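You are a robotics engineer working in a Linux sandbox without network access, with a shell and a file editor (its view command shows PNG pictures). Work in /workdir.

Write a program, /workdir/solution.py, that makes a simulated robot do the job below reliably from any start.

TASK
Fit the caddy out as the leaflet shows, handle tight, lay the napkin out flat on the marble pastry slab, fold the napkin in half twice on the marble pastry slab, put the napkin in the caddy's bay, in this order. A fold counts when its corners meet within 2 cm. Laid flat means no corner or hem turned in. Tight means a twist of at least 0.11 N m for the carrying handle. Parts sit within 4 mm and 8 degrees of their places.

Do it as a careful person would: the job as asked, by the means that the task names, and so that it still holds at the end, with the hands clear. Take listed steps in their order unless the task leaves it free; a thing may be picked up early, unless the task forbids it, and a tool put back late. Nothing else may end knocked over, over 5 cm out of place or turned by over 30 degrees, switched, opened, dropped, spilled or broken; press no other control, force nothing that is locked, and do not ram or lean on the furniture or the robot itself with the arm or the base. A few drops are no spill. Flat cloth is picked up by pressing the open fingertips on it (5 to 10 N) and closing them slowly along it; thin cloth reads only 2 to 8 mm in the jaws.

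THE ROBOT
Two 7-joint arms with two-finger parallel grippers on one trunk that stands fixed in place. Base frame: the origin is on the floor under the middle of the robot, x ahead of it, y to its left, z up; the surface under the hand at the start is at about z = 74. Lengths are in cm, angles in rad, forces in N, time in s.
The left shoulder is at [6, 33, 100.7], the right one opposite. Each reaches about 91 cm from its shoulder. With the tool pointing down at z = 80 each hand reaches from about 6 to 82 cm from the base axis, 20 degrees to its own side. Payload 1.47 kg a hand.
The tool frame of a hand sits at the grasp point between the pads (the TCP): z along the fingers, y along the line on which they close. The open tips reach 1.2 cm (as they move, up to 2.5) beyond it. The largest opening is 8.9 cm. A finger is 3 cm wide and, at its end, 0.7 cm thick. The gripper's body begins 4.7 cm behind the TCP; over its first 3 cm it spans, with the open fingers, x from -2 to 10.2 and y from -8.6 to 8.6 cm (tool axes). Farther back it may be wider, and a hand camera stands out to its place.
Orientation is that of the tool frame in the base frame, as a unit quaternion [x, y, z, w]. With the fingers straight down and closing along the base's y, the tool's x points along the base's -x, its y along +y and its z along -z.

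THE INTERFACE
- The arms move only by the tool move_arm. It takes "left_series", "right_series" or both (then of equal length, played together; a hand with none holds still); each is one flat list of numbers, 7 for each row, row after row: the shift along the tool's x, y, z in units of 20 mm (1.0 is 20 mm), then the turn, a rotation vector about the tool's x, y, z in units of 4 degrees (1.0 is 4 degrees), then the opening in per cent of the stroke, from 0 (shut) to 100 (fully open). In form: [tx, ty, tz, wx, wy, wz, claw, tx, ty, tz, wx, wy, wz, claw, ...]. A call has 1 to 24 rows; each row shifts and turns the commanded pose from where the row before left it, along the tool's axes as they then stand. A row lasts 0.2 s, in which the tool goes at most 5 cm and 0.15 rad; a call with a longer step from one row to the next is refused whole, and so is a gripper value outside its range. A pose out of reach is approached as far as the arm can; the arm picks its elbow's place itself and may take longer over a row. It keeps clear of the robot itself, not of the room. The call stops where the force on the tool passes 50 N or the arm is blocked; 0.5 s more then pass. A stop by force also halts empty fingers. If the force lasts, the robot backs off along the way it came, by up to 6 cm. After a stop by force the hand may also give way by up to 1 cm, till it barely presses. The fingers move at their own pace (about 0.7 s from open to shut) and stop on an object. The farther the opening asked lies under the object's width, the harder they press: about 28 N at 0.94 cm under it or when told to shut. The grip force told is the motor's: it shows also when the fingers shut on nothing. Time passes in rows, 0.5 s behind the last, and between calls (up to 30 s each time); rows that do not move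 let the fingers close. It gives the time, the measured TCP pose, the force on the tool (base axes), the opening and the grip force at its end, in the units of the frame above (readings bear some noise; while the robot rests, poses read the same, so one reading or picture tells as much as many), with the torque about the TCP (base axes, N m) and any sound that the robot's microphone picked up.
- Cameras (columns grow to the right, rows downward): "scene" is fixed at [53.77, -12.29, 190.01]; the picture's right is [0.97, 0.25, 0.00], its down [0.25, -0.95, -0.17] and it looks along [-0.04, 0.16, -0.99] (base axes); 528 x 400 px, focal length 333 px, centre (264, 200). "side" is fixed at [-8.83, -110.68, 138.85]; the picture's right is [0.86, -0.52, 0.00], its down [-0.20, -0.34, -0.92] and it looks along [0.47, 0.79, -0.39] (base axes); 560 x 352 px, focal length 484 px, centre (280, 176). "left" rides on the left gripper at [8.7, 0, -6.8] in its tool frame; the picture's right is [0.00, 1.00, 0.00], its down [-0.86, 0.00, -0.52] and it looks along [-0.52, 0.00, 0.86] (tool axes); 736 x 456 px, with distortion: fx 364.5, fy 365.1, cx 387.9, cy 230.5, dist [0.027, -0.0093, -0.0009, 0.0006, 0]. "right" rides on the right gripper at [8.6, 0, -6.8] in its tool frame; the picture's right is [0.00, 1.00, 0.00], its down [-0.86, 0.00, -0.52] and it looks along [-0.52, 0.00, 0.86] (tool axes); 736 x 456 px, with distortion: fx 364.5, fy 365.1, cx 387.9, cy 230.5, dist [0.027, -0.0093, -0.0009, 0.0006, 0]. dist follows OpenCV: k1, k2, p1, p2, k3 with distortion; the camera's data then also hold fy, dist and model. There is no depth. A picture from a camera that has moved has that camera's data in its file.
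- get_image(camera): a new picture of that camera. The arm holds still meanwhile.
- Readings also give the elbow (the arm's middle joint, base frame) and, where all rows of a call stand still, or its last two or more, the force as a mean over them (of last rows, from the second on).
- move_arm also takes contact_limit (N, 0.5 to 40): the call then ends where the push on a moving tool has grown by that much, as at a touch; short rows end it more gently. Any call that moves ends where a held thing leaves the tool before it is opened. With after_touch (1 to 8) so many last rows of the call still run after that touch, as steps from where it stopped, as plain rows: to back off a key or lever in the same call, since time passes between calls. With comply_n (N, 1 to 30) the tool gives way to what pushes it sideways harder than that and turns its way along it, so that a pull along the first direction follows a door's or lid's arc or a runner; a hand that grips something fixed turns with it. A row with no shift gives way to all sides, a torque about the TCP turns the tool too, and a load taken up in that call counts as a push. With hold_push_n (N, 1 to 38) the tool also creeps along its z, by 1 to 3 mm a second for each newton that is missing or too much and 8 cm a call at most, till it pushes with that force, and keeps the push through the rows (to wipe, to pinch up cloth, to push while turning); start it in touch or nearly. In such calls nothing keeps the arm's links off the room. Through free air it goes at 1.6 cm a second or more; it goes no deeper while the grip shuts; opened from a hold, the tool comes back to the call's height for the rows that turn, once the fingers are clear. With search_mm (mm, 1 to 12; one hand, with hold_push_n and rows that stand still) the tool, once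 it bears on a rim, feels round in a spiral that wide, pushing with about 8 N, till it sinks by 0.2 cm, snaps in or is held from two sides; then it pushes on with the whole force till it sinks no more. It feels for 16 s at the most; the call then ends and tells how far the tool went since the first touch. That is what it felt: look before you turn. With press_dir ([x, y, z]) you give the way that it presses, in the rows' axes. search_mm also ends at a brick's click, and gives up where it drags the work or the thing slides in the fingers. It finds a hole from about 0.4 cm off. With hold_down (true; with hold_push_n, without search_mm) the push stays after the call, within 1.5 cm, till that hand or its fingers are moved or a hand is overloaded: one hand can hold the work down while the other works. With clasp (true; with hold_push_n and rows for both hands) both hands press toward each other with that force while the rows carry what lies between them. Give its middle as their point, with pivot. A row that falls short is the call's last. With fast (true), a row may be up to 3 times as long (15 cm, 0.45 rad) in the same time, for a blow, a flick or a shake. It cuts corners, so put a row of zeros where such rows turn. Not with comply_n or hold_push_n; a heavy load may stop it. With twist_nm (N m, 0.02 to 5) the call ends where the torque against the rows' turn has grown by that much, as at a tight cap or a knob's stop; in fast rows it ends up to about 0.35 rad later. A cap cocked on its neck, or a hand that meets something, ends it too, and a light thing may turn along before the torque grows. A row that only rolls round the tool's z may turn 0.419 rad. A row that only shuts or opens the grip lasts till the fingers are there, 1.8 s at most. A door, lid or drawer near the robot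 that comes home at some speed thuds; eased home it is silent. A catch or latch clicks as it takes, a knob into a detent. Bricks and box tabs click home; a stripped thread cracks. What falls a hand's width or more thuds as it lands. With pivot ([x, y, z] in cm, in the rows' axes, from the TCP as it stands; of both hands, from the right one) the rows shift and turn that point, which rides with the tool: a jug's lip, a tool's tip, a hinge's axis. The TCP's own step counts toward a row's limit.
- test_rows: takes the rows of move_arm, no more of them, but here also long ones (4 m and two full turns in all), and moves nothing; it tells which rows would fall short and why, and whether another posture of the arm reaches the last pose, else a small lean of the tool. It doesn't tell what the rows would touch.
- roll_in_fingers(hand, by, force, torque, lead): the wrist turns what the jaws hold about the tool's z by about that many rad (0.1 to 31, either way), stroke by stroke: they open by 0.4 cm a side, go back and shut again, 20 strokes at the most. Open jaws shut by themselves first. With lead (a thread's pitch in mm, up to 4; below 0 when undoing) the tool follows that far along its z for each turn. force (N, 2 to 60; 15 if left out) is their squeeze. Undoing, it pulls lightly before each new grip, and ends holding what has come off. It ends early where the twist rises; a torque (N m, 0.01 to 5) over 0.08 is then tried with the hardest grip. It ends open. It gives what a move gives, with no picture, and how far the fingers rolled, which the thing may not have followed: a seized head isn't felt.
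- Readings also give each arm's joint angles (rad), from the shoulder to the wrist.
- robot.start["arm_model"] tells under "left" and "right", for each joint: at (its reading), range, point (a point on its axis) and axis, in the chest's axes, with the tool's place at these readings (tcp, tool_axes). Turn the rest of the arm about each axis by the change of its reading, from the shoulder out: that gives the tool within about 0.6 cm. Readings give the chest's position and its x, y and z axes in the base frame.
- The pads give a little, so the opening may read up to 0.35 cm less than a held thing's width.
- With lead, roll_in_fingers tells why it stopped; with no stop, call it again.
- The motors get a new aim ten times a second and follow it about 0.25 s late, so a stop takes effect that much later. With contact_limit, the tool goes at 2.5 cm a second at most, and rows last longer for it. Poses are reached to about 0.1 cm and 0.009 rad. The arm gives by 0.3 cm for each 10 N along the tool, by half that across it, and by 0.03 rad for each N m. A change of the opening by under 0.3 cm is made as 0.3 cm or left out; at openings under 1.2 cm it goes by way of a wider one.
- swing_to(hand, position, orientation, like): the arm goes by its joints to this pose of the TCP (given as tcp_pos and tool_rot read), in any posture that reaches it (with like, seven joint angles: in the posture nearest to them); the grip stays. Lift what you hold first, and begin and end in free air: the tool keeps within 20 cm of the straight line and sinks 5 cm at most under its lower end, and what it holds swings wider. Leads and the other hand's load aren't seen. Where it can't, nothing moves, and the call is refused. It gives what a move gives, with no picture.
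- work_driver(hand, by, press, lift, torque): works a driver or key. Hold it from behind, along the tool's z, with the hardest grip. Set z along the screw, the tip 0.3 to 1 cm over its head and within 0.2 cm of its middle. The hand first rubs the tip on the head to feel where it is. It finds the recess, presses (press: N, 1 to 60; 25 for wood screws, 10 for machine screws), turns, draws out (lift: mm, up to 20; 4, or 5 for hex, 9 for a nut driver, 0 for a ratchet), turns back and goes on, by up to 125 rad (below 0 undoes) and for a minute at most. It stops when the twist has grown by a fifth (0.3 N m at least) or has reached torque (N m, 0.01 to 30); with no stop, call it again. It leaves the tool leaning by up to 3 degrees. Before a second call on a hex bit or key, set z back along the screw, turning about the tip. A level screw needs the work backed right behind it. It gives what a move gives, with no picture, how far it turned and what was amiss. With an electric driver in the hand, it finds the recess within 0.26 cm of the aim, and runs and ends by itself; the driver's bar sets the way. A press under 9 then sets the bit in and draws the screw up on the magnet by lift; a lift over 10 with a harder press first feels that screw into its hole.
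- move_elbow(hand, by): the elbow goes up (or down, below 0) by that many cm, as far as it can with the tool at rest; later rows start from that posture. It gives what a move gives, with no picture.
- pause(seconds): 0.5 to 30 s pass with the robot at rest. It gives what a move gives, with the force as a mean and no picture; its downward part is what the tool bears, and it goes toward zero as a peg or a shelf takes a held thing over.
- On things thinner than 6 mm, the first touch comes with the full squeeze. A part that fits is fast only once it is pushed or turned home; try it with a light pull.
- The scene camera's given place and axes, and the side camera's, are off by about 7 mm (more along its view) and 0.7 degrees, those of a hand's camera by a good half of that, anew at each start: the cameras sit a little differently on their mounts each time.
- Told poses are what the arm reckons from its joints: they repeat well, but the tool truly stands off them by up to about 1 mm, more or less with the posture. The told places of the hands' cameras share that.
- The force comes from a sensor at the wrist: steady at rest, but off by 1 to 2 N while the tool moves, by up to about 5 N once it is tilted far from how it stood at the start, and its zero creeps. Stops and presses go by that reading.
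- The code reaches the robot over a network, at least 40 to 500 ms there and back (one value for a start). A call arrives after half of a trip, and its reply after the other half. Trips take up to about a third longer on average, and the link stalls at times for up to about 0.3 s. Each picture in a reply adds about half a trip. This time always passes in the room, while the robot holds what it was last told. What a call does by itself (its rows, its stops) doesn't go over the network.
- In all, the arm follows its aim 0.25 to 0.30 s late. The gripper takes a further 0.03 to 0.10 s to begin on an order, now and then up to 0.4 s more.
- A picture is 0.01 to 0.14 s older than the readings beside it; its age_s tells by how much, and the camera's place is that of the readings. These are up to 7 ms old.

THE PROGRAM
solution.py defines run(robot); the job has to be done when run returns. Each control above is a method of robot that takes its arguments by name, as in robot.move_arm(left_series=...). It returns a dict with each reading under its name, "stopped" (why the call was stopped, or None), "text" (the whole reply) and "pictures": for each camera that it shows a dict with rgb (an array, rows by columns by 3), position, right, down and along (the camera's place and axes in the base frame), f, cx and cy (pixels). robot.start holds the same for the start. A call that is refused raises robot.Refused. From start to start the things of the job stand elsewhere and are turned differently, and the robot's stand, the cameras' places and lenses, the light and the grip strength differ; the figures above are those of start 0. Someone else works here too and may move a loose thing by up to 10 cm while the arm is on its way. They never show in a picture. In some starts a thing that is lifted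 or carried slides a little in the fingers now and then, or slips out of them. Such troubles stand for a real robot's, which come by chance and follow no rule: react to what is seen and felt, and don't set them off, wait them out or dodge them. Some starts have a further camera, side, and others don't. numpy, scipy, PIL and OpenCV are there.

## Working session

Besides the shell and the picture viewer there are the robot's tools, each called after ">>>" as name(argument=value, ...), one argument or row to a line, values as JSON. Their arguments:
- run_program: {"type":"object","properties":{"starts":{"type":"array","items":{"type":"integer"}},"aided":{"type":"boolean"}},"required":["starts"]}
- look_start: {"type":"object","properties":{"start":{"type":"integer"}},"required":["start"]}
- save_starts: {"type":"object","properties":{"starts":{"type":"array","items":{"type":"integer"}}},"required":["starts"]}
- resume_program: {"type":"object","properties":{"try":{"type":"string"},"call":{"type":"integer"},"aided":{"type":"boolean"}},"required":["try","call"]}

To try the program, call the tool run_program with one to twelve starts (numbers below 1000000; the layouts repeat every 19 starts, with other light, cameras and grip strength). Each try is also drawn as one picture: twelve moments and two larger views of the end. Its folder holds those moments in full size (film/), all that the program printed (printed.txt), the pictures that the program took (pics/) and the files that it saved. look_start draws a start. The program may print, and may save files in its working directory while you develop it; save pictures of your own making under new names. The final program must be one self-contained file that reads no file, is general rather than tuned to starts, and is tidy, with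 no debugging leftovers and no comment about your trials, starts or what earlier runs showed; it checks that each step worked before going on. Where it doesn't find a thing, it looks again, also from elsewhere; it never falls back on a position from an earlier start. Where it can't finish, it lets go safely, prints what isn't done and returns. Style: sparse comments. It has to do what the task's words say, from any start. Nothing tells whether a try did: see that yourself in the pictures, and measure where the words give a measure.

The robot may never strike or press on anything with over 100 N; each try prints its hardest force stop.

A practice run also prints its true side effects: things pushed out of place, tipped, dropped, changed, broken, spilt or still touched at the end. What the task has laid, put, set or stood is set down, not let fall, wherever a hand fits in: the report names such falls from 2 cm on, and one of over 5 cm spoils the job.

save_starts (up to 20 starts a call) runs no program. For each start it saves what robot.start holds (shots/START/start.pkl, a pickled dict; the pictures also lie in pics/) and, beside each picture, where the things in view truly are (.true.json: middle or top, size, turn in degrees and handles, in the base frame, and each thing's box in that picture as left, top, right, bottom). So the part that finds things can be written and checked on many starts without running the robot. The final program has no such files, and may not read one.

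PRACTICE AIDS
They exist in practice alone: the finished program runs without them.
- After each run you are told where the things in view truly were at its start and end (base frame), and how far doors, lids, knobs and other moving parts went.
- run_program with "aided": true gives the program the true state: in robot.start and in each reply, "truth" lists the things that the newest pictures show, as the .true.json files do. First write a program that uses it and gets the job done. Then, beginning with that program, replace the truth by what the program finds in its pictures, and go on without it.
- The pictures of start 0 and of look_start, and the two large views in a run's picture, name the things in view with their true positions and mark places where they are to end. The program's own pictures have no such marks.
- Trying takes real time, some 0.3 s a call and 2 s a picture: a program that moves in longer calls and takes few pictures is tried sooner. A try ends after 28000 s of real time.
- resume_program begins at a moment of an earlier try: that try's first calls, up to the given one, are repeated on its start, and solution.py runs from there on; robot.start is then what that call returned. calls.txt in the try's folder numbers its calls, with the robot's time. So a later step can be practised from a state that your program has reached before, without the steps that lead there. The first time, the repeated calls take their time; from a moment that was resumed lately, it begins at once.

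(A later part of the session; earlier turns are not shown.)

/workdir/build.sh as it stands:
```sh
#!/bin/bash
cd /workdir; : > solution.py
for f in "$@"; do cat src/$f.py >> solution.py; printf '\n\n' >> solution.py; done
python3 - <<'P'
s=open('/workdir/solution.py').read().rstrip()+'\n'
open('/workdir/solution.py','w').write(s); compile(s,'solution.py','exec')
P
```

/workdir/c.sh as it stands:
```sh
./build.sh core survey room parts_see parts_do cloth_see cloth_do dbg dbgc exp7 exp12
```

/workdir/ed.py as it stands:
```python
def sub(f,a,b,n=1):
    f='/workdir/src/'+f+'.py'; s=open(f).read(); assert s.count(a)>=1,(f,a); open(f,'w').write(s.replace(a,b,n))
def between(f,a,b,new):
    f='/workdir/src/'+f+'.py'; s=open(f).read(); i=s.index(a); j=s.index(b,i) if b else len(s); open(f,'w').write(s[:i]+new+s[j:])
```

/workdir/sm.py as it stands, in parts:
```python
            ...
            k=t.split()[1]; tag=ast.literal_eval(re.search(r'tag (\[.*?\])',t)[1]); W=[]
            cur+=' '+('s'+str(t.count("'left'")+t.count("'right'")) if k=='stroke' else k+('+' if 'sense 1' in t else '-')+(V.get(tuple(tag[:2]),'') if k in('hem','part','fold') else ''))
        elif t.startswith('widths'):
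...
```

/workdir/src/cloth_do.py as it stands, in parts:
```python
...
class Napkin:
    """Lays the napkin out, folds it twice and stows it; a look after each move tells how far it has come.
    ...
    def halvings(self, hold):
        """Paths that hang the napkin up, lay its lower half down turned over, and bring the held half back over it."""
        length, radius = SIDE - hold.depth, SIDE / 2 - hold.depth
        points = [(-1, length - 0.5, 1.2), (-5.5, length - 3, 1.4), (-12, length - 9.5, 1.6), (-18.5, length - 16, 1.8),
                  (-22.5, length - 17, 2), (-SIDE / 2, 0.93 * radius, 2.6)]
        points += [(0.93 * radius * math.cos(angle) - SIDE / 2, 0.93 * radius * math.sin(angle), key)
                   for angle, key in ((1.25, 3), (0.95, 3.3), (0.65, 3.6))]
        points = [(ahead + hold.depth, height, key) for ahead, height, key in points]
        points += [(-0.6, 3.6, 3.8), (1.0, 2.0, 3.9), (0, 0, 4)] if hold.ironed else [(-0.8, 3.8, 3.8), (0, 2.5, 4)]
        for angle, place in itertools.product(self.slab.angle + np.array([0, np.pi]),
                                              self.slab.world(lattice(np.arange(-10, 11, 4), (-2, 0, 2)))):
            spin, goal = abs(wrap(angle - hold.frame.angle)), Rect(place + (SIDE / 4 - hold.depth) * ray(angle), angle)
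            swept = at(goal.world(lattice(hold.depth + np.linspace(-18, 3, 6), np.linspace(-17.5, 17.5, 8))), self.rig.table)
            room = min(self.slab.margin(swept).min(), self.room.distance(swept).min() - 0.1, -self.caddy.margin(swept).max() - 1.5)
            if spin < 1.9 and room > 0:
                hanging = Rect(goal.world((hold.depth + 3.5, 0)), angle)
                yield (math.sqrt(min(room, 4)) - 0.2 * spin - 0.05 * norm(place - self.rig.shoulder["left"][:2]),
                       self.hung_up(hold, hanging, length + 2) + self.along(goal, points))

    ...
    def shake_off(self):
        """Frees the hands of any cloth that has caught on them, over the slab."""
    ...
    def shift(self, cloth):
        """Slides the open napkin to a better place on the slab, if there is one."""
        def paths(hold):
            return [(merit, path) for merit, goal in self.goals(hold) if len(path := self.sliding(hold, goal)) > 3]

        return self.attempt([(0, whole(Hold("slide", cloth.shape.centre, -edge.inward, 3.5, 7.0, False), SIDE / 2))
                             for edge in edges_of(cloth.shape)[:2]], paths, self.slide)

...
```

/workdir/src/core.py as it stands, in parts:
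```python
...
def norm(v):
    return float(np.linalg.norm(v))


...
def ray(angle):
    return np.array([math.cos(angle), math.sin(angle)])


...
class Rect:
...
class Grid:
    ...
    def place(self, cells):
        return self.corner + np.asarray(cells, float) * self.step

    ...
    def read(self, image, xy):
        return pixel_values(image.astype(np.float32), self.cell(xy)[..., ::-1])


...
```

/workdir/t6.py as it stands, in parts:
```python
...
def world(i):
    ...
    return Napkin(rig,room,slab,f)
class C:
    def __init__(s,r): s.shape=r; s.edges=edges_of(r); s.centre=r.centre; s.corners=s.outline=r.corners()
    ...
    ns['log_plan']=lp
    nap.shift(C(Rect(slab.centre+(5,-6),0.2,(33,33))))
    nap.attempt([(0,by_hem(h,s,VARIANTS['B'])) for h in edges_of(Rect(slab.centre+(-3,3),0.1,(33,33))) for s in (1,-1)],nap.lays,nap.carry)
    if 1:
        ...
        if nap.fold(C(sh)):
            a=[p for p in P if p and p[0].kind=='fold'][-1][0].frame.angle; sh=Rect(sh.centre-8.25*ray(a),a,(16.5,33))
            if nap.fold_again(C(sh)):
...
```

```bash
cd /workdir; python3 - <<'E'
s=open('t6.py').read()
s=s.replace("class C:","Napkin.lower_hem=lambda s,seam: Rect(seam.world((1,1)),seam.angle+0.05); Napkin.released=lambda *a: None\nclass C:")
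s=s.replace("VARIANTS['B']","VARIANTS['CFG'[i%3]]")
s=s.replace("""a=[p for p in P if p and p[0].kind=='fold'][-1][0].frame.angle; sh=Rect(sh.centre-8.25*ray(a),a,(16.5,33))""","""hold,path,_=[p for p in P if p and p[0].kind=='half'][-1]; g=path[-1][0]; sh=Rect(g.world((hold.depth-8.25,0)),g.angle,(16.5,33)); out.append(str((sh.centre-slab.centre).round(1)))""")
s=s.replace("    nap.shift(C(Rect(slab.centre+(5,-6),0.2,(33,33))))\n","    if i==0: nap.shake_off()\n")
open('t6.py','w').write(s)
E
(timeout 550 python3 t6.py 0 1 2 3 4 5 6 7 8 9 > /tmp/a.txt 2>&1 &  timeout 550 python3 t6.py 10 11 12 13 14 15 16 17 18 > /tmp/b.txt 2>&1; wait); cat /tmp/a.txt /tmp/b.txt
```

```text
0 caddy -173 hem lr 5>0 m3.5 l0.03/0.00/0.00 2s | slr | [2.5 2.5] | half lr 0>0 m3.5 l0.12/0.14/0.00 0s | slr | [-10.   0.] | slide r 0>0 m7.0 l0.01/0.01/0.01 0s | fold r -90>90 m3.6 l1.20/0.08/0.60 0s | slide r 0>0 m7.0 l0.01/0.01/0.01 0s | stow r -90>-173 m3.5 l1.20/0.56/0.50 0s
1 caddy 100 hem lr 5>-180 m2.8 l0.02/0.25/0.00 1s | srl | [-2.5 -1.5] | half rl -180>-180 m4.6 l0.02/0.04/0.00 0s | srl | [-2. -2.] | slide r 0>0 m7.0 l0.01/0.01/0.01 0s | fold r -90>90 m3.6 l1.20/0.08/0.60 0s | slide r 0>0 m7.0 l0.01/0.01/0.01 0s | stow r -90>99 m4.5 l1.20/0.00/0.38 0s
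2 caddy -87 hem rl -174>-180 m3.8 l0.01/0.11/0.03 1s | [-2.5 -1.5] | half rl -180>-180 m3.1 l0.12/0.04/0.00 0s | srl | [-6.  0.] | slide r 0>0 m7.0 l0.01/0.01/0.01 0s | fold r -90>90 m3.6 l1.20/0.08/0.60 0s | slide r 0>0 m7.0 l0.01/0.01/0.01 0s | stow r -90>93 m5.0 l1.20/0.00/0.26 0s
3 caddy -173 hem rl -174>-180 m3.5 l0.02/0.33/0.00 2s | srl | [-3.5  2.5] | half rl -180>-180 m3.3 l0.02/0.04/0.00 0s | srl | [-10.   0.] | slide r 0>0 m7.0 l0.01/0.01/0.01 0s | fold r -90>90 m3.6 l1.20/0.08/0.60 0s | slide r 0>0 m7.0 l0.01/0.01/0.01 0s | stow r -90>6 m4.8 l1.20/0.00/0.31 0s
4 caddy 1 hem rl -174>-180 m2.8 l0.01/0.25/0.00 2s | srl | [-3.5  2.5] | half rl -180>-180 m3.2 l0.02/0.04/0.00 0s | srl | [-10.   0.] | slide r 0>0 m7.0 l0.01/0.01/0.01 0s | fold r -90>90 m3.6 l1.20/0.08/0.60 0s | slide r 0>0 m7.0 l0.01/0.01/0.01 0s | stow r -90>0 m4.9 l1.20/0.00/0.29 0s
5 caddy -91 hem rl -174>-180 m5.7 l0.01/0.19/0.03 2s | [-3.5  2.5] | half rl -180>-180 m3.6 l0.02/0.04/0.00 0s | srl | [-6.  0.] | slide r 0>0 m7.0 l0.01/0.01/0.01 0s | fold r -90>90 m3.6 l1.20/0.08/0.60 0s | slide r 0>0 m7.0 l0.01/0.01/0.01 0s | stow r -90>-91 m2.6 l1.20/0.56/0.50 0s
6 caddy -86 hem rl -174>-180 m6.9 l0.02/0.14/0.00 2s | srl | [-2.5 -1.5] | half rl -180>-180 m3.1 l0.12/0.00/0.00 0s | srl | [-6.  0.] | slide r 0>0 m7.0 l0.01/0.01/0.01 0s | fold r -90>90 m3.6 l1.20/0.08/0.60 0s | slide r 0>0 m7.0 l0.01/0.01/0.01 0s | stow r -90>94 m5.0 l1.20/0.00/0.26 0s
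7 caddy -84 hem lr 5>-180 m3.3 l0.02/0.25/0.00 2s | srl | [-1.5  0.5] | half rl -180>-180 m6.9 l0.02/0.00/0.00 0s | srl | [-6.  0.] | slide r 0>0 m7.0 l0.01/0.01/0.01 0s | fold r -90>90 m3.6 l1.20/0.08/0.60 0s | slide r 0>0 m7.0 l0.01/0.01/0.01 0s | stow r -90>95 m4.8 l1.20/0.00/0.33 0s
8 caddy -90 hem lr 5>-180 m4.0 l0.01/0.25/0.00 2s | srl | [-3.5  2.5] | half rl -180>-180 m6.9 l0.02/0.04/0.00 0s | srl | [-6.  0.] | slide r 0>0 m7.0 l0.01/0.01/0.01 0s | fold r -90>90 m3.6 l1.20/0.08/0.60 0s | slide r 0>0 m7.0 l0.01/0.01/0.01 0s | stow r -90>90 m4.9 l1.20/0.00/0.30 0s
9 caddy 0 hem rl -174>-90 m2.0 l0.02/0.17/0.23 0s | NONE | sr | sr | [-3.5 -2.5] | half rl -180>-180 m3.9 l0.02/0.00/0.00 0s | srl | [-6. -2.] | slide r 0>0 m7.0 l0.01/0.01/0.01 0s | fold r -90>90 m3.5 l1.20/0.08/0.60 0s | slide r 0>0 m7.0 l0.01/0.01/0.01 0s | stow r -90>-180 m3.5 l1.20/0.00/0.50 0s
10 caddy 20 hem rl -174>-180 m0.9 l0.12/0.25/0.00 1s | srl | [-3.5 -2.5] | half rl -180>-180 m3.7 l0.02/0.31/0.00 0s | srl | [ 6. -2.] | slide r 0>0 m7.0 l0.01/0.01/0.01 0s | fold r -90>90 m2.5 l1.20/0.08/0.60 0s | slide r 0>0 m7.0 l0.01/0.01/0.01 0s | stow r -90>19 m4.8 l1.20/0.00/0.19 0s
11 caddy -94 hem rl -174>-180 m2.8 l0.01/0.19/0.03 2s | [-3.5  2.5] | half rl -180>-180 m6.9 l0.02/0.12/0.00 0s | srl | [-6.  0.] | slide r 0>0 m7.0 l0.01/0.01/0.01 0s | fold r -90>90 m3.6 l1.20/0.08/0.60 0s | slide r 0>0 m7.0 l0.01/0.01/0.01 0s | stow r -90>85 m4.9 l1.20/0.00/0.29 0s
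12 caddy -80 hem lr 5>-180 m5.9 l0.03/0.14/0.00 2s | srl | [-1.5  0.5] | half rl -180>-180 m5.8 l0.02/0.00/0.00 0s | srl | [2. 0.] | slide r 0>0 m7.0 l0.01/0.01/0.01 0s | fold r -90>90 m3.6 l1.20/0.08/0.60 0s | slide r 0>0 m7.0 l0.01/0.01/0.01 0s | stow r -90>99 m4.9 l1.20/0.00/0.30 0s
13 caddy -92 hem lr 5>-180 m4.0 l0.02/0.15/0.00 2s | srl | [-1.5  0.5] | half rl -180>-180 m3.1 l0.02/0.00/0.00 0s | srl | [-6.  0.] | slide r 0>0 m7.0 l0.01/0.01/0.01 0s | fold r -90>90 m3.6 l1.20/0.08/0.60 0s | slide r 0>0 m7.0 l0.01/0.01/0.01 0s | stow r -90>88 m5.0 l1.20/0.00/0.23 0s
14 caddy 13 hem rl -84>-180 m2.6 l0.12/0.02/0.03 1s | [-3.5 -1.5] | half rl -180>-180 m2.8 l0.24/0.05/0.00 0s | srl | [ 2. -2.] | slide r 0>0 m7.0 l0.01/0.01/0.01 0s | fold r -90>90 m3.6 l1.20/0.08/0.60 0s | slide r 0>0 m7.0 l0.01/0.01/0.01 0s | stow r -90>13 m3.3 l1.20/0.00/0.32 0s
15 caddy 94 hem rl -174>-180 m2.6 l0.02/0.33/0.00 1s | srl | [-3.5  0.5] | half rl -180>-180 m3.8 l0.02/0.12/0.00 0s | srl | [-6. -2.] | slide r 0>0 m7.0 l0.01/0.01/0.01 0s | fold r -90>90 m3.6 l1.20/0.08/0.60 0s | slide r 0>0 m7.0 l0.01/0.01/0.01 0s | stow r -90>94 m4.5 l1.20/0.00/0.38 0s
16 caddy -81 hem rl -174>-180 m5.9 l0.01/0.25/0.00 2s | srl | [-3.5 -1.5] | half rl -180>-180 m4.8 l0.02/0.00/0.00 0s | srl | [-6.  0.] | slide r 0>0 m7.0 l0.01/0.01/0.01 0s | fold r -90>90 m3.6 l1.20/0.08/0.60 0s | slide r 0>0 m7.0 l0.01/0.01/0.01 0s | stow r -90>-81 m3.5 l1.20/0.00/0.50 0s
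17 caddy -87 hem lr 5>-180 m4.2 l0.01/0.11/0.00 2s | srl | [-1.5  0.5] | half rl -180>-180 m4.7 l0.02/0.00/0.00 0s | srl | [-6.  0.] | slide r 0>0 m7.0 l0.01/0.01/0.01 0s | fold r -90>90 m3.6 l1.20/0.08/0.60 0s | slide r 0>0 m7.0 l0.01/0.01/0.01 0s | stow r -90>93 m3.0 l1.20/0.00/0.25 0s
18 caddy -90 hem rl -174>-180 m6.9 l0.02/0.23/0.00 2s | srl | [-1.5  0.5] | half rl -180>-180 m6.9 l0.02/0.00/0.00 0s | srl | [-6.  0.] | slide r 0>0 m7.0 l0.01/0.01/0.01 0s | fold r -90>90 m3.6 l1.20/0.08/0.60 0s | slide r 0>0 m7.0 l0.01/0.01/0.01 0s | stow r -90>90 m3.4 l1.20/0.00/0.29 0s
```

```bash
cd /workdir; python3 - <<'E'
import sys; sys.path.insert(0,'/workdir')
from ed import *
sub('cloth_do','- 0.05 * norm(place - self.rig.shoulder["left"][:2]),','- 0.08 * abs(place[0] - 47) + 0.05 * place[1],')
E
./c.sh; timeout 200 python3 t6.py 0 9 10 | cut -c1-200
```

```text
0 caddy -173 hem lr 5>0 m3.5 l0.03/0.00/0.00 2s | slr | [2.5 2.5] | half lr 0>0 m2.7 l0.12/0.00/0.00 0s | slr | [ 2. -2.] | slide r 0>0 m7.0 l0.01/0.01/0.01 0s | fold r -90>90 m3.6 l1.20/0.08/0.60 0s 
9 caddy 0 hem rl -174>-90 m2.0 l0.02/0.17/0.23 0s | NONE | sr | sr | [-3.5 -2.5] | half rl -180>-180 m3.9 l0.02/0.00/0.00 0s | srl | [-6. -2.] | slide r 0>0 m7.0 l0.01/0.01/0.01 0s | fold r -90>90 m3.
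10 caddy 20 hem rl -174>-180 m0.9 l0.12/0.25/0.00 1s | srl | [-3.5 -2.5] | half rl -180>-180 m3.4 l0.02/0.18/0.00 0s | srl | [ 2. -2.] | slide r 0>0 m7.0 l0.01/0.01/0.01 0s | fold r -90>90 m3.6 l1.20/
```

>>> run_program(
  starts=[57,58,59,60,61,62,63,64,65,66,67,68],
  aided=true,
)

```text
start 57: the program ran to its end; ended at 621 s after 284 calls; force stops 0; side effects: none; picture: runs/061_start57/film.png
truly, at the start (base frame, cm): table caddy middle [49.7, 17.4, 75.9], turned -173.0 degrees; salt shaker middle [47.1, 45.4, 78.3], turned 26.0 degrees; pepper shaker middle [29.7, 27.0, 78.3], turned -6.0 degrees; toothpick holder middle [54.3, 36.6, 78.1], turned -55.0 degrees; mustard pot middle [40.3, 42.1, 77.1], turned 21.0 degrees; mustard pot lid middle [48.0, 36.5, 76.3], turned -90.0 degrees; carrying handle middle [54.0, 42.7, 81.1], turned -90.0 degrees; napkin middle [59.7, -26.4, 75.8], its own corners [[60.0, -35.2, 74.1], [51.9, -27.5, 74.2], [65.6, -15.0, 74.1], [74.9, -27.7, 74.1]], 31% lying open; marble pastry slab top [49.5, -19.5, 74.0], turned 90.0 degrees; caddy's bay top [49.3, 20.3, 75.6], turned -173.0 degrees; small maple board middle [43.5, 25.5, 74.5], turned -90.0 degrees; handle block middle [54.0, 42.7, 75.8], turned -90.0 degrees; caddy leaflet middle [80.1, 14.1, 87.3], turned -89.0 degrees
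truly, at the end (base frame, cm): table caddy middle [49.7, 17.4, 75.9], turned -173.0 degrees; salt shaker middle [47.1, 45.4, 78.3], turned 26.0 degrees; pepper shaker middle [29.7, 27.0, 78.3], turned -6.0 degrees; toothpick holder middle [54.3, 36.6, 78.1], turned -55.0 degrees; mustard pot middle [40.3, 42.1, 77.1], turned 21.0 degrees; mustard pot lid middle [48.0, 36.5, 76.3], turned -90.0 degrees; carrying handle middle [54.0, 42.7, 81.1], turned -90.0 degrees; napkin middle [45.2, -19.1, 74.1], its own corners [[29.1, -2.1, 74.1], [61.0, -3.7, 75.7], [61.3, -36.2, 74.2], [28.8, -34.1, 75.5]], 98% lying open; marble pastry slab top [49.5, -19.5, 74.0], turned 90.0 degrees; caddy's bay top [49.3, 20.3, 75.6], turned -173.0 degrees; handle block middle [54.0, 42.7, 75.8], turned -90.0 degrees; small maple board middle [43.5, 25.5, 74.5], turned -90.0 degrees

start 58: the program ran to its end; ended at 515 s after 226 calls; force stops 0; side effects: none; picture: runs/061_start58/film.png
truly, at the start (base frame, cm): table caddy middle [45.3, 9.7, 75.9], turned 100.0 degrees; salt shaker middle [32.1, 31.8, 78.3], turned -94.0 degrees; pepper shaker middle [45.2, 40.8, 78.3], turned -84.0 degrees; toothpick holder middle [46.7, 32.3, 78.1], turned -175.0 degrees; mustard pot middle [39.0, 41.3, 77.1], turned 57.0 degrees; mustard pot lid middle [52.0, 31.1, 76.3], turned -105.0 degrees; carrying handle middle [54.0, 37.1, 81.1], turned -94.0 degrees; napkin middle [63.1, -35.7, 76.1], its own corners [[63.4, -43.3, 74.1], [55.5, -37.3, 74.1], [71.4, -27.0, 74.1], [77.2, -37.8, 74.1]], 26% lying open; marble pastry slab top [49.5, -24.5, 74.0], turned 90.0 degrees; caddy's bay top [48.1, 10.2, 75.6], turned 100.0 degrees; small maple board middle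 [42.4, 20.6, 74.5], turned -94.0 degrees; handle block middle [54.0, 37.1, 75.8], turned -94.0 degrees; caddy leaflet middle [78.8, 20.1, 87.3], turned -83.0 degrees
truly, at the end (base frame, cm): table caddy middle [45.3, 9.7, 75.9], turned 100.0 degrees; salt shaker middle [32.1, 31.8, 78.3], turned -94.0 degrees; pepper shaker middle [45.2, 40.8, 78.3], turned -84.0 degrees; toothpick holder middle [46.7, 32.3, 78.1], turned -175.0 degrees; mustard pot middle [39.0, 41.3, 77.1], turned 57.0 degrees; mustard pot lid middle [52.0, 31.1, 76.3], turned -105.0 degrees; carrying handle middle [54.0, 37.1, 81.1], turned -94.0 degrees; napkin middle [48.1, 11.2, 75.9], its own corners [[43.2, 1.1, 76.6], [42.3, 1.9, 75.6], [43.4, 1.0, 75.7], [43.3, 1.2, 76.5]], 26% lying open; marble pastry slab top [49.5, -24.5, 74.0], turned 90.0 degrees; caddy's bay top [48.1, 10.2, 75.6], turned 100.0 degrees; handle block middle [54.0, 37.1, 75.8], turned -94.0 degrees; small maple board middle [42.4, 20.6, 74.5], turned -94.0 degrees

start 59: the program ran to its end; ended at 629 s after 276 calls; force stops 0; side effects: none; picture: runs/061_start59/film.png
truly, at the start (base frame, cm): table caddy middle [38.6, 17.5, 75.9], turned -87.0 degrees; salt shaker middle [24.8, 35.7, 78.3], turned 18.0 degrees; pepper shaker middle [26.4, 41.9, 78.3], turned -87.0 degrees; toothpick holder middle [34.2, 35.3, 78.1], turned -87.0 degrees; mustard pot middle [36.2, 44.1, 77.1], turned 36.0 degrees; mustard pot lid middle [49.3, 35.9, 76.3], turned -53.0 degrees; carrying handle middle [47.9, 42.6, 81.1], turned -87.0 degrees; napkin middle [60.8, -27.5, 75.7], its own corners [[59.4, -35.6, 74.1], [52.7, -26.3, 74.2], [69.6, -19.2, 74.1], [72.1, -32.3, 74.1]], 26% lying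 open; marble pastry slab top [44.5, -19.5, 74.0], turned 90.0 degrees; caddy's bay top [35.7, 17.3, 75.6], turned -87.0 degrees; small maple board middle [38.2, 25.0, 74.5], turned -87.0 degrees; handle block middle [47.9, 42.6, 75.8], turned -87.0 degrees; caddy leaflet middle [73.3, 16.3, 87.3], turned -105.0 degrees
truly, at the end (base frame, cm): table caddy middle [38.6, 17.5, 75.9], turned -87.0 degrees; salt shaker middle [24.8, 35.7, 78.3], turned 18.0 degrees; pepper shaker middle [26.4, 41.9, 78.3], turned -87.0 degrees; toothpick holder middle [34.2, 35.3, 78.1], turned -87.0 degrees; mustard pot middle [36.2, 44.1, 77.1], turned 36.0 degrees; mustard pot lid middle [49.3, 35.9, 76.3], turned -53.0 degrees; carrying handle middle [47.9, 42.6, 81.1], turned -87.0 degrees; napkin middle [41.8, -21.7, 74.1], its own corners [[25.3, -4.9, 74.5], [25.6, -38.0, 74.1], [58.6, -38.4, 74.8], [57.9, -5.1, 74.1]], 98% lying open; marble pastry slab top [44.5, -19.5, 74.0], turned 90.0 degrees; caddy's bay top [35.7, 17.3, 75.6], turned -87.0 degrees; handle block middle [47.9, 42.6, 75.8], turned -87.0 degrees; small maple board middle [38.2, 25.0, 74.5], turned -87.0 degrees

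start 60: the program ran to its end; ended at 624 s after 267 calls; force stops 0; side effects: none; picture: runs/061_start60/film.png
truly, at the start (base frame, cm): table caddy middle [44.6, 7.5, 75.9], turned -173.0 degrees; salt shaker middle [35.9, 26.7, 78.3], turned -89.0 degrees; pepper shaker middle [37.4, 34.9, 78.3], turned -154.0 degrees; toothpick holder middle [43.4, 26.8, 78.1], turned -89.0 degrees; mustard pot middle [46.6, 35.6, 77.1], turned -142.0 degrees; mustard pot lid middle [51.4, 27.4, 76.3], turned -89.0 degrees; carrying handle middle [57.3, 33.7, 81.1], turned -89.0 degrees; napkin middle [66.4, -34.7, 75.9], its own corners [[65.9, -43.1, 74.1], [58.6, -34.5, 74.2], [72.8, -24.7, 74.1], [80.9, -35.9, 74.1]], 26% lying open; marble pastry slab top [54.5, -29.5, 74.0], turned 90.0 degrees; caddy's bay top [44.2, 10.4, 75.6], turned -173.0 degrees; small maple board middle [47.1, 16.4, 74.5], turned -89.0 degrees; handle block middle [57.3, 33.7, 75.8], turned -89.0 degrees; caddy leaflet middle [83.5, 3.3, 87.3], turned -93.0 degrees
truly, at the end (base frame, cm): table caddy middle [44.6, 7.5, 75.9], turned -173.0 degrees; salt shaker middle [35.9, 26.7, 78.3], turned -89.0 degrees; pepper shaker middle [37.4, 34.9, 78.3], turned -154.0 degrees; toothpick holder middle [43.4, 26.8, 78.1], turned -89.0 degrees; mustard pot middle [46.6, 35.6, 77.1], turned -142.0 degrees; mustard pot lid middle [51.4, 27.4, 76.3], turned -89.0 degrees; carrying handle middle [57.3, 33.7, 81.1], turned -89.0 degrees; napkin middle [48.9, -29.6, 75.0], its own corners [[62.7, -17.7, 77.0], [46.9, -35.2, 74.3], [37.6, -46.8, 74.1], [40.1, -15.4, 76.3]], 54% lying open; marble pastry slab top [54.5, -29.5, 74.0], turned 90.0 degrees; caddy's bay top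 [44.2, 10.4, 75.6], turned -173.0 degrees; handle block middle [57.3, 33.7, 75.8], turned -89.0 degrees; small maple board middle [47.1, 16.4, 74.5], turned -89.0 degrees

start 61: the program ran to its end; ended at 634 s after 313 calls; force stops 0; side effects: none; picture: runs/061_start61/film.png
truly, at the start (base frame, cm): table caddy middle [51.3, 6.4, 75.9], turned 1.0 degrees; salt shaker middle [36.4, 23.4, 78.3], turned 92.0 degrees; pepper shaker middle [34.2, 33.6, 78.3], turned 35.0 degrees; toothpick holder middle [48.7, 25.4, 78.1], turned 178.0 degrees; mustard pot middle [46.4, 34.8, 77.1], turned -83.0 degrees; mustard pot lid middle [59.8, 28.1, 76.3], turned 64.0 degrees; carrying handle middle [58.9, 36.1, 81.1], turned -83.0 degrees; napkin middle [68.9, -39.2, 75.9], its own corners [[66.8, -46.8, 74.1], [61.4, -36.4, 74.1], [77.5, -31.9, 74.1], [82.5, -45.1, 74.1]], 27% lying open; marble pastry slab top [54.5, -29.5, 74.0], turned 90.0 degrees; caddy's bay top [51.4, 3.5, 75.6], turned 1.0 degrees; small maple board middle [50.7, 17.7, 74.5], turned -83.0 degrees
truly, at the end (base frame, cm): table caddy middle [51.3, 6.4, 75.9], turned 1.0 degrees; salt shaker middle [36.4, 23.4, 78.3], turned 92.0 degrees; pepper shaker middle [34.2, 33.6, 78.3], turned 35.0 degrees; toothpick holder middle [48.7, 25.4, 78.1], turned 178.0 degrees; mustard pot middle [46.4, 34.8, 77.1], turned -83.0 degrees; mustard pot lid middle [59.8, 28.1, 76.3], turned 64.0 degrees; carrying handle middle [58.9, 36.1, 81.1], turned -83.0 degrees; napkin middle [60.1, -35.4, 75.1], its own corners [[66.2, -40.6, 76.3], [51.9, -31.8, 77.6], [44.1, -27.5, 74.1], [56.8, -26.4, 74.1]], 31% lying open; marble pastry slab top [54.5, -29.5, 74.0], turned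 90.0 degrees; caddy's bay top [51.4, 3.5, 75.6], turned 1.0 degrees; handle block middle [58.9, 36.1, 75.8], turned -83.0 degrees; small maple board middle [50.7, 17.7, 74.5], turned -83.0 degrees

start 62: the program ran to its end; ended at 641 s after 291 calls; force stops 0; side effects: none; picture: runs/061_start62/film.png
truly, at the start (base frame, cm): table caddy middle [55.6, 19.9, 75.9], turned -91.0 degrees; salt shaker middle [42.5, 36.0, 78.3], turned -90.0 degrees; pepper shaker middle [45.7, 41.5, 78.3], turned 80.0 degrees; toothpick holder middle [50.0, 36.0, 78.1], turned -90.0 degrees; mustard pot middle [57.2, 44.9, 77.1], turned -37.0 degrees; mustard pot lid middle [58.0, 36.5, 76.3], turned -90.0 degrees; carrying handle middle [64.0, 42.7, 81.1], turned -90.0 degrees; napkin middle [74.3, -15.8, 75.9], its own corners [[73.8, -24.7, 74.1], [66.3, -15.7, 74.1], [81.8, -6.1, 74.1], [89.2, -18.3, 74.1]], 30% lying open; marble pastry slab top [59.5, -19.5, 74.0], turned 90.0 degrees; caddy's bay top [52.7, 20.0, 75.6], turned -91.0 degrees; small maple board middle [53.5, 25.5, 74.5], turned -90.0 degrees; handle block middle [64.0, 42.7, 75.8], turned -90.0 degrees
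truly, at the end (base frame, cm): table caddy middle [55.7, 19.9, 75.9], turned -91.0 degrees; salt shaker middle [42.5, 35.9, 78.3], turned -90.0 degrees; pepper shaker middle [45.7, 41.5, 78.3], turned 81.0 degrees; toothpick holder middle [50.1, 36.0, 78.1], turned -90.0 degrees; mustard pot middle [57.2, 45.0, 77.1], turned -37.0 degrees; mustard pot lid middle [58.0, 36.6, 76.3], turned -90.0 degrees; carrying handle middle [64.0, 42.8, 81.1], turned -89.0 degrees; napkin middle [56.1, -17.3, 74.2], its own corners [[40.3, -33.9, 74.1], [40.1, -0.8, 74.1], [72.7, -0.9, 74.1], [71.2, -33.2, 75.2]], 97% lying open; marble pastry slab top [59.5, -19.5, 74.0], turned 90.0 degrees; caddy's bay top [52.8, 20.0, 75.6], turned -91.0 degrees; small maple board middle [53.6, 25.5, 74.5], turned -90.0 degrees; handle block middle [64.0, 42.8, 75.8], turned -89.0 degrees

start 63: the program ran to its end; ended at 684 s after 312 calls; force stops 0; side effects: none; picture: runs/061_start63/film.png
truly, at the start (base frame, cm): table caddy middle [39.5, 20.6, 75.9], turned -86.0 degrees; salt shaker middle [25.7, 38.1, 78.3], turned 51.0 degrees; pepper shaker middle [26.6, 52.4, 75.7], turned -176.0 degrees; toothpick holder middle [34.7, 38.3, 78.1], turned -86.0 degrees; mustard pot middle [38.2, 46.3, 77.1], turned -132.0 degrees; mustard pot lid middle [49.1, 38.1, 76.3], turned 11.0 degrees; carrying handle middle [48.2, 46.0, 81.1], turned -86.0 degrees; napkin middle [59.1, -28.2, 75.9], its own corners [[54.6, -34.2, 74.1], [52.8, -23.2, 74.2], [69.7, -22.3, 74.1], [70.2, -37.3, 74.1]], 26% lying open; marble pastry slab top [44.5, -19.5, 74.0], turned 90.0 degrees; caddy's bay top [36.6, 20.4, 75.6], turned -86.0 degrees
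truly, at the end (base frame, cm): table caddy middle [39.5, 20.6, 75.9], turned -86.0 degrees; salt shaker middle [25.7, 38.1, 78.3], turned 51.0 degrees; toothpick holder middle [34.7, 38.3, 78.1], turned -86.0 degrees; mustard pot middle [38.2, 46.3, 77.1], turned -132.0 degrees; mustard pot lid middle [49.1, 38.1, 76.3], turned 11.0 degrees; carrying handle middle [48.2, 46.0, 81.1], turned -86.0 degrees; napkin middle [39.9, -22.9, 75.5], its own corners [[44.9, -34.6, 74.1], [40.6, -25.0, 74.4], [45.4, -4.8, 76.0], [27.0, -23.0, 75.5]], 38% lying open; marble pastry slab top [44.5, -19.5, 74.0], turned 90.0 degrees; caddy's bay top [36.6, 20.4, 75.6], turned -86.0 degrees; handle block middle [48.2, 46.0, 75.8], turned -86.0 degrees; small maple board middle [39.0, 28.0, 74.5], turned -86.0 degrees

start 64: the program ran to its end; ended at 870 s after 430 calls; force stops 0; side effects: none; picture: runs/061_start64/film.png
truly, at the start (base frame, cm): table caddy middle [47.2, 14.4, 75.9], turned -84.0 degrees; salt shaker middle [34.3, 31.0, 78.3], turned -84.0 degrees; pepper shaker middle [30.7, 39.8, 78.3], turned -6.0 degrees; toothpick holder middle [41.7, 31.9, 78.1], turned -84.0 degrees; mustard pot middle [39.7, 43.3, 76.8], turned -59.0 degrees; mustard pot lid middle [47.3, 32.2, 76.3], turned 81.0 degrees; carrying handle middle [54.9, 40.1, 81.1], turned -84.0 degrees; napkin middle [62.0, -26.4, 75.8], its own corners [[63.5, -34.1, 74.1], [54.9, -27.7, 74.2], [68.2, -15.8, 74.1], [76.1, -28.1, 74.1]], 28% lying open; marble pastry slab top [49.5, -24.5, 74.0], turned 90.0 degrees; caddy's bay top [44.4, 14.1, 75.6], turned -84.0 degrees; handle block middle [54.9, 40.1, 75.8], turned -84.0 degrees; small maple board middle [46.4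, 21.8, 74.5], turned -84.0 degrees; caddy leaflet middle [78.4, 22.2, 87.3], turned -91.0 degrees
truly, at the end (base frame, cm): table caddy middle [47.2, 14.4, 75.9], turned -84.0 degrees; salt shaker middle [34.3, 31.0, 78.3], turned -84.0 degrees; pepper shaker middle [30.7, 39.8, 78.3], turned -6.0 degrees; toothpick holder middle [41.7, 31.9, 78.1], turned -84.0 degrees; mustard pot middle [39.7, 43.3, 76.8], turned -59.0 degrees; mustard pot lid middle [47.3, 32.2, 76.3], turned 81.0 degrees; carrying handle middle [54.9, 40.1, 81.1], turned -84.0 degrees; napkin middle [42.5, 5.4, 77.9], its own corners [[39.5, 5.8, 75.7], [37.1, 10.2, 76.9], [42.1, 6.6, 77.2], [46.6, 6.3, 75.7]], 16% lying open; marble pastry slab top [49.5, -24.5, 74.0], turned 90.0 degrees; caddy's bay top [44.4, 14.1, 75.6], turned -84.0 degrees; handle block middle [54.9, 40.1, 75.8], turned -84.0 degrees; small maple board middle [46.4, 21.8, 74.5], turned -84.0 degrees

start 65: the program ran to its end; ended at 654 s after 298 calls; force stops 0; side effects: none; picture: runs/061_start65/film.png
truly, at the start (base frame, cm): table caddy middle [48.4, 14.5, 75.9], turned -90.0 degrees; salt shaker middle [34.9, 33.4, 78.3], turned 70.0 degrees; pepper shaker middle [35.2, 39.0, 78.3], turned -15.0 degrees; toothpick holder middle [44.8, 32.5, 78.1], turned -90.0 degrees; mustard pot middle [49.6, 41.0, 77.1], turned 70.0 degrees; mustard pot lid middle [52.8, 33.1, 76.3], turned -90.0 degrees; carrying handle middle [58.8, 39.3, 81.1], turned -90.0 degrees; napkin middle [73.9, -25.0, 75.8], its own corners [[74.3, -32.3, 74.1], [66.1, -25.9, 74.2], [80.7, -14.0, 74.1], [88.1, -28.7, 74.1]], 31% lying open; marble pastry slab top [54.5, -24.5, 74.0], turned 90.0 degrees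; caddy's bay top [45.5, 14.5, 75.6], turned -90.0 degrees; small maple board middle [48.4, 22.0, 74.5], turned -90.0 degrees; handle block middle [58.8, 39.3, 75.8], turned -90.0 degrees
truly, at the end (base frame, cm): table caddy middle [48.4, 14.5, 75.9], turned -90.0 degrees; salt shaker middle [34.9, 33.4, 78.3], turned 70.0 degrees; pepper shaker middle [35.2, 39.0, 78.3], turned -15.0 degrees; toothpick holder middle [44.8, 32.5, 78.1], turned -90.0 degrees; mustard pot middle [49.6, 41.0, 77.1], turned 70.0 degrees; mustard pot lid middle [52.8, 33.1, 76.3], turned -90.0 degrees; carrying handle middle [58.8, 39.3, 81.1], turned -90.0 degrees; napkin middle [46.6, -21.4, 75.0], its own corners [[31.8, -33.7, 74.1], [48.8, -11.1, 76.3], [67.6, -18.8, 74.4], [40.8, -18.2, 77.6]], 37% lying open; marble pastry slab top [54.5, -24.5, 74.0], turned 90.0 degrees; caddy's bay top [45.5, 14.5, 75.6], turned -90.0 degrees; handle block middle [58.8, 39.3, 75.8], turned -90.0 degrees; small maple board middle [48.4, 22.0, 74.5], turned -90.0 degrees

start 66: the program ran to its end; ended at 641 s after 270 calls; force stops 0; side effects: none; picture: runs/061_start66/film.png
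truly, at the start (base frame, cm): table caddy middle [35.1, 9.3, 75.9], turned 0.0 degrees; salt shaker middle [25.7, 36.2, 78.3], turned -76.0 degrees; pepper shaker middle [42.1, 40.8, 78.3], turned 6.0 degrees; toothpick holder middle [34.5, 30.5, 78.1], turned 94.0 degrees; mustard pot middle [35.6, 40.7, 77.1], turned -106.0 degrees; mustard pot lid middle [45.7, 31.7, 76.3], turned 170.0 degrees; carrying handle middle [47.3, 38.5, 81.1], turned -92.0 degrees; napkin middle [63.8, -27.5, 76.0], its own corners [[59.7, -34.3, 74.1], [55.5, -25.1, 74.1], [72.1, -19.6, 74.1], [77.9, -32.3, 74.1]], 27% lying open; marble pastry slab top [44.5, -24.5, 74.0], turned 90.0 degrees; caddy's bay top [35.2, 6.4, 75.6], turned 0.0 degrees; small maple board middle [36.3, 21.6, 74.5], turned -92.0 degrees; handle block middle [47.3, 38.5, 75.8], turned -92.0 degrees; caddy leaflet middle [69.4, 9.3, 87.3], turned -88.0 degrees
truly, at the end (base frame, cm): table caddy middle [35.1, 9.3, 75.9], turned 0.0 degrees; salt shaker middle [25.7, 36.2, 78.3], turned -76.0 degrees; pepper shaker middle [42.1, 40.8, 78.3], turned 6.0 degrees; toothpick holder middle [34.5, 30.5, 78.1], turned 94.0 degrees; mustard pot middle [35.6, 40.7, 77.1], turned -106.0 degrees; mustard pot lid middle [45.7, 31.7, 76.3], turned 170.0 degrees; carrying handle middle [47.3, 38.5, 81.1], turned -92.0 degrees; napkin middle [41.2, -28.9, 74.4], its own corners [[26.7, -42.1, 74.1], [25.3, -14.7, 75.3], [56.8, -11.5, 75.0], [57.0, -43.2, 75.0]], 90% lying open; marble pastry slab top [44.5, -24.5, 74.0], turned 90.0 degrees; caddy's bay top [35.2, 6.4, 75.6], turned 0.0 degrees; handle block middle [47.3, 38.5, 75.8], turned -92.0 degrees; small maple board middle [36.3, 21.6, 74.5], turned -92.0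 degrees

start 67: the program ran to its end; ended at 625 s after 323 calls; force stops 0; side effects: none; picture: runs/061_start67/film.png
truly, at the start (base frame, cm): table caddy middle [44.9, 5.1, 75.9], turned 20.0 degrees; salt shaker middle [31.3, 25.6, 78.3], turned -162.0 degrees; pepper shaker middle [57.3, 27.7, 78.3], turned -134.0 degrees; toothpick holder middle [41.1, 28.5, 78.1], turned -86.0 degrees; mustard pot middle [32.0, 35.7, 77.1], turned 109.0 degrees; mustard pot lid middle [49.0, 29.6, 76.3], turned -86.0 degrees; carrying handle middle [54.6, 36.3, 81.1], turned -86.0 degrees; napkin middle [57.7, -35.4, 76.2], its own corners [[54.6, -42.1, 74.1], [51.0, -31.8, 74.1], [68.0, -31.4, 74.1], [69.6, -43.5, 74.1]], 27% lying open; marble pastry slab top [49.5, -29.5, 74.0], turned 90.0 degrees; caddy's bay top [45.9, 2.3, 75.6], turned 20.0 degrees; small maple board middle [45.4, 18.3, 74.5], turned -86.0 degrees; handle block middle [54.6, 36.3, 75.8], turned -86.0 degrees
truly, at the end (base frame, cm): table caddy middle [44.9, 5.1, 75.9], turned 20.0 degrees; salt shaker middle [31.3, 25.6, 78.3], turned -162.0 degrees; pepper shaker middle [57.3, 27.7, 78.3], turned -134.0 degrees; toothpick holder middle [41.1, 28.5, 78.1], turned -86.0 degrees; mustard pot middle [32.0, 35.7, 77.1], turned 109.0 degrees; mustard pot lid middle [49.0, 29.6, 76.3], turned -86.0 degrees; carrying handle middle [54.6, 36.3, 81.1], turned -86.0 degrees; napkin middle [46.6, -32.2, 74.2], its own corners [[30.9, -49.0, 74.1], [62.6, -47.9, 75.6], [62.6, -15.1, 75.0], [29.9, -16.7, 74.3]], 97% lying open; marble pastry slab top [49.5, -29.5, 74.0], turned 90.0 degrees; caddy's bay top [45.9, 2.3, 75.6], turned 20.0 degrees; handle block middle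 [54.6, 36.3, 75.8], turned -86.0 degrees; small maple board middle [45.4, 18.3, 74.5], turned -86.0 degrees

start 68: the program ran to its end; ended at 657 s after 319 calls; force stops 0; side effects: none; picture: runs/061_start68/film.png
truly, at the start (base frame, cm): table caddy middle [48.3, 10.0, 75.9], turned -94.0 degrees; salt shaker middle [35.5, 30.5, 78.3], turned -22.0 degrees; pepper shaker middle [40.8, 35.9, 78.3], turned -22.0 degrees; toothpick holder middle [46.0, 28.2, 78.1], turned -94.0 degrees; mustard pot middle [49.4, 36.4, 77.1], turned 69.0 degrees; mustard pot lid middle [54.0, 28.2, 76.3], turned -94.0 degrees; carrying handle middle [60.4, 34.0, 81.1], turned -94.0 degrees; napkin middle [64.8, -32.9, 76.1], its own corners [[60.6, -39.6, 74.1], [58.1, -28.6, 74.2], [75.1, -28.2, 74.1], [74.3, -43.3, 74.1]], 26% lying open; marble pastry slab top [54.5, -29.5, 74.0], turned 90.0 degrees; caddy's bay top [45.4, 10.2, 75.6], turned -94.0 degrees; small maple board middle [48.8, 17.5, 74.5], turned -94.0 degrees; handle block middle [60.4, 34.0, 75.8], turned -94.0 degrees; caddy leaflet middle [82.3, 6.8, 87.3], turned -102.0 degrees
truly, at the end (base frame, cm): table caddy middle [48.3, 10.0, 75.9], turned -94.0 degrees; salt shaker middle [35.5, 30.5, 78.3], turned -22.0 degrees; pepper shaker middle [40.8, 35.9, 78.3], turned -22.0 degrees; toothpick holder middle [46.0, 28.2, 78.1], turned -94.0 degrees; mustard pot middle [49.4, 36.4, 77.1], turned 69.0 degrees; mustard pot lid middle [54.0, 28.2, 76.3], turned -94.0 degrees; carrying handle middle [60.4, 34.0, 81.1], turned -94.0 degrees; napkin middle [49.4, -31.2, 74.3], its own corners [[66.7, -15.9, 74.6], [64.2, -48.1, 74.9], [31.6, -46.8, 74.1], [35.5, -16.5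, 76.6]], 94% lying open; marble pastry slab top [54.5, -29.5, 74.0], turned 90.0 degrees; caddy's bay top [45.4, 10.2, 75.6], turned -94.0 degrees; handle block middle [60.4, 34.0, 75.8], turned -94.0 degrees; small maple board middle [48.8, 17.5, 74.5], turned -94.0 degrees
```

```bash
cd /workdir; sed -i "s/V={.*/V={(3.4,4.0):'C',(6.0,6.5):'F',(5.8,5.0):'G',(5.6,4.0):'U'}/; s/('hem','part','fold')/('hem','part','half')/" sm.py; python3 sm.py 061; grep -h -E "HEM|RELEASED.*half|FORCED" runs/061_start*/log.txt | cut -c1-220
```

```text
57:  #10=31 part-C #11=51 part+C #12=87d4.1 hem+G #14=93d1.6 s1 s1 s1 #15=99d1.4 s1 #16=99d1.6 hem-C s2 #19=99d1.6 s1 #20=99d0.7 half+G #24=53 S1 G2.8 G1.6 s1 s1 #25=52 S1 G2.9 G1.6 hem+U s2 #28=53 part+C #29=92d1.6 s1 s1 s1 #30=92d1.7 hem+C s2 #33=98d0.7
58:  #10=26 tip+ #11=45 tip+ #12=35 part+C HALT #13=35 part-C #14=66 hem-C NOPLAN s1 s1 #17=99d0.6 half+C s2 #22=52 S1 G0.5 G0.5 slide+ #24=52 S1 fold- #26=27 S2 G1.9 s1 #27=27 S2 G1.9 slide+ #28=26 S2 stow- #31=26 S2 G1.5
59:  #10=26 tip-x0 #11=28 tip+ #12=38 tip- #13=55 part-C #14=74 hem+C s2 #17=99d1.4 s1 #18=98d0.7 half+F s2 #23=52 S1 G0.7 G5.4 s1 #24=52 S1 G0.7 G5.4 hem+U s2 #27=49 part-C #28=67 hem+C s2 #31=79 hem-C s2 #34=98d0.6
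60:  #10=26 tip+ #11=39 tip- #12=38 tip-x1 #13=39 tip- #14=25 tip- #15=22 tip- #16=24 tip- #17=33 tip+x2 #19=20 tip+ #20=33 tip+ #21=27 tip-x0 #22=29 tip+ #23=28 tip- #24=27 tip+ #25=34 part+C #26=54
61:  #10=27 tip- #11=40 part-C #12=72 hem+C s2 #15=98d1.4 s1 #16=98d0.6 half+G #21=50 G5.2 G0.7 hem+U s2 #24=44 tip+ #25=38 tip+ #26=34 tip+ #27=42 tip- #28=38 tip+ #30=55 tip- #31=37 tip- #33=32 tip+x0 #34=32 tip- #35=36 tip- #36=31
62:  #10=30 tip+ #11=29 tip+ #12=34 tip- #13=38 tip- #14=50 part-C #15=84d4.6 part+G #16=82 part+C #17=94d3.5 hem+C s2 #21=97d1.7 s1 s1 #23=98d1.3 s1 #25=98d1.3 hem-C s2 #29=100d0.7 hem+G #32=95d2.3 s1 s1 s1 #34=97d1.3
63:  #10=26 tip- #11=22 tip- #12=34 part+C #13=53 part+C #14=65 part+C #16=96d1.1 hem+G HALT #17=36 part+C HALT #19=15 tip+ #20=18 tip- #21=30 tip- #22=38 tip- #23=34 tip- #24=29 part+C #25=38
64:  #10=28 tip-x2 #11=34 tip+ #12=40 tip- #13=42 part-C #14=88d5.1 hem+G #17=89d3.6 part+F #19=86d3.9 part+G #20=93d1.9 hem+C s2 #24=98d1.1 s1 s1 #25=97d1.3 s1 #26=95d1.6 hem+C s2 #29=99d0.5 half+G #34=51 S1 G1.4 G0.8 s1 #36=51 S1 G1.2 G0.8 slide+ #38=50 S1 slide+ #40=50 S1 fold- #42=25 S2 G1.3 slide+ #43=25 S2 stow- HALT #47=15 tip+ HALT #48=16
65:  #10=31 tip- #11=32 part+C #12=49 part+C #13=49 part-C #14=35 part+C #15=64 part-C #16=72 hem-C s2 #19=98d0.7 half+C HALT #20=33 tip+ #21=35 tip- #22=34 tip+ #23=34 tip- #24=33 tip- #25=30 tip- #26=30 part-C #27=37
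66:  #10=27 tip+ #11=44 part-C #12=76 hem+C s2 #16=98d0.7 half+F s2 #22=55 G6.0 G4.3 hem+U s2 #25=44 part-C #26=38 tip+ #27=44 tip+ #28=43 tip- #29=35 part-C #30=44 part-C #31=72 part+C #32=90d3.0
67:  #10=27 tip+ #11=46 tip+ #12=37 part+C #13=88d3.2 hem+F s2 #16=96d1.3 s1 s1 #17=97d0.7 half+C s2 #22=50 G2.0 G0.9 hem+U s2 #25=95d1.5 s1 s1 s1 #26=98d0.7 half+G #31=51 S1 G1.4 G0.8 s1 #32=52 S1 G1.3 G0.8 slide+ #34=48 tip+ #35=41 part+C #36=73 hem-C s2 #39=97d1.5 s1 s1 #40=97d0.7
68:  #10=26 tip+ #11=50 part+Cx1 #12=45 tip- #13=32 tip+ #15=43 tip+ #17=35 tip- #18=39 part-C HALT #19=39 tip- #20=38 tip+ #21=51 part+C #22=61 part+C HALT #23=24 tip+ #24=28 tip- #25=35 tip- #26=45 part-C #27=69 hem+C s2 #30=94d1.0
[358/891] HEM 22 [39.36, -21.46] 180.04 [[0.6, -16.7, 0.2], [-1.5, 14.7, 0.1], [-11.8, -16.2, 8.9], [-11.9, 16.5, 8.4]]
[369/944] RELEASED 23 half 1 5.8 [[1.4, -16.1, 0.1], [-1.5, 15.0, 0.1], [-1.2, -15.7, 1.1], [-0.7, 16.3, 0.9]]
[328/859] HEM 19 [39.27, -26.51] 180.04 [[1.6, -17.1, 0.1], [2.0, 16.1, 0.6], [-12.6, -15.2, 12.4], [-12.4, 16.5, 11.5]]
[335/904] RELEASED 20 half 1 3.4 [[-0.0, -16.6, 0.1], [0.1, 16.6, 0.1], [-0.4, -15.8, 1.5], [-0.5, 16.5, 0.2]]
[348/958] RELEASED 21 half 1 3.4 [[-0.1, -16.7, 0.1], [0.1, 16.6, 0.1], [-0.0, -16.2, 0.1], [0.5, 16.3, 0.3]]
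[324/856] HEM 20 [34.24, -19.4] 179.93 [[1.5, -18.5, 0.2], [-1.1, 14.2, 0.8], [-13.4, -15.8, 11.2], [-13.3, 16.4, 9.3]]
[332/903] RELEASED 21 half 1 6.0 [[2.1, -16.8, 0.1], [-0.8, 16.2, 0.5], [-2.5, -15.8, 0.9], [-1.8, 16.1, 0.5]]
[345/953] RELEASED 22 half 1 6.0 [[2.9, -17.1, 0.2], [1.1, 16.0, 0.3], [-2.5, -16.3, 0.6], [0.8, 15.3, 0.5]]
[222/586] HEM 18 [40.26, -31.61] 180.17 [[-0.2, -18.2, 0.1], [2.0, 14.5, 0.1], [-12.9, -16.5, 7.7], [-12.3, 16.7, 8.2]]
[231/626] RELEASED 19 half 1 5.8 [[1.6, -16.8, 0.1], [-0.6, 16.4, 0.1], [-3.6, -16.5, 0.2], [-1.3, 16.1, 0.2]]
[244/639] FORCED [5.24, 0.77]
[599/1880] HEM 31 [55.86, -26.39] -0.04 [[1.3, -16.6, 0.1], [0.6, 16.0, 1.4], [-13.2, -16.4, 7.7], [-13.3, 17.0, 9.1]]
[612/1935] RELEASED 32 half 1 5.8 [[0.1, -16.4, 0.1], [-0.2, 16.3, 1.4], [-0.7, -16.1, 0.3], [-1.2, 16.7, 0.5]]
[242/609] HEM 18 [30.27, -26.35] 179.92 [[0.5, -19.2, 0.1], [-2.0, 12.8, 0.1], [-13.3, -14.3, 10.0], [-13.3, 16.7, 9.4]]
[250/640] RELEASED 19 half 1 6.0 [[3.3, -16.7, 0.1], [2.0, 16.4, 0.1], [-1.2, -15.1, 0.5], [-3.4, 16.8, 0.4]]
[261/672] RELEASED 20 half 1 6.0 [[3.0, -17.4, 0.1], [4.7, 15.7, 0.1], [-0.5, -14.9, 0.1], [-1.3, 16.4, 0.1]]
[276/687] FORCED [6.01, 4.3]
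[268/673] HEM 19 [39.39, -33.16] 179.85 [[1.4, -15.4, 0.9], [0.8, 17.7, 0.1], [-12.7, -16.1, 11.7], [-12.5, 13.3, 13.3]]
[274/692] RELEASED 20 half 1 3.4 [[-0.1, -16.5, 0.6], [0.7, 16.6, 0.2], [1.2, -15.4, 0.1], [0.5, 15.6, 1.4]]
[287/736] RELEASED 21 half 1 3.4 [[-0.0, -16.7, 0.3], [0.8, 16.6, 0.1], [1.7, -15.5, 0.1], [0.8, 16.4, 1.0]]
[296/750] FORCED [2.09, 0.92]
[414/1113] HEM 28 [39.39, -33.16] 179.85 [[-0.1, -16.6, 0.7], [0.2, 16.7, 0.5], [-12.9, -16.1, 8.0], [-12.0, 16.1, 9.2]]
[424/1153] RELEASED 29 half 1 5.8 [[-0.0, -16.7, 0.1], [0.5, 16.9, 0.3], [-0.2, -15.9, 0.3], [0.1, 15.8, 1.1]]
```

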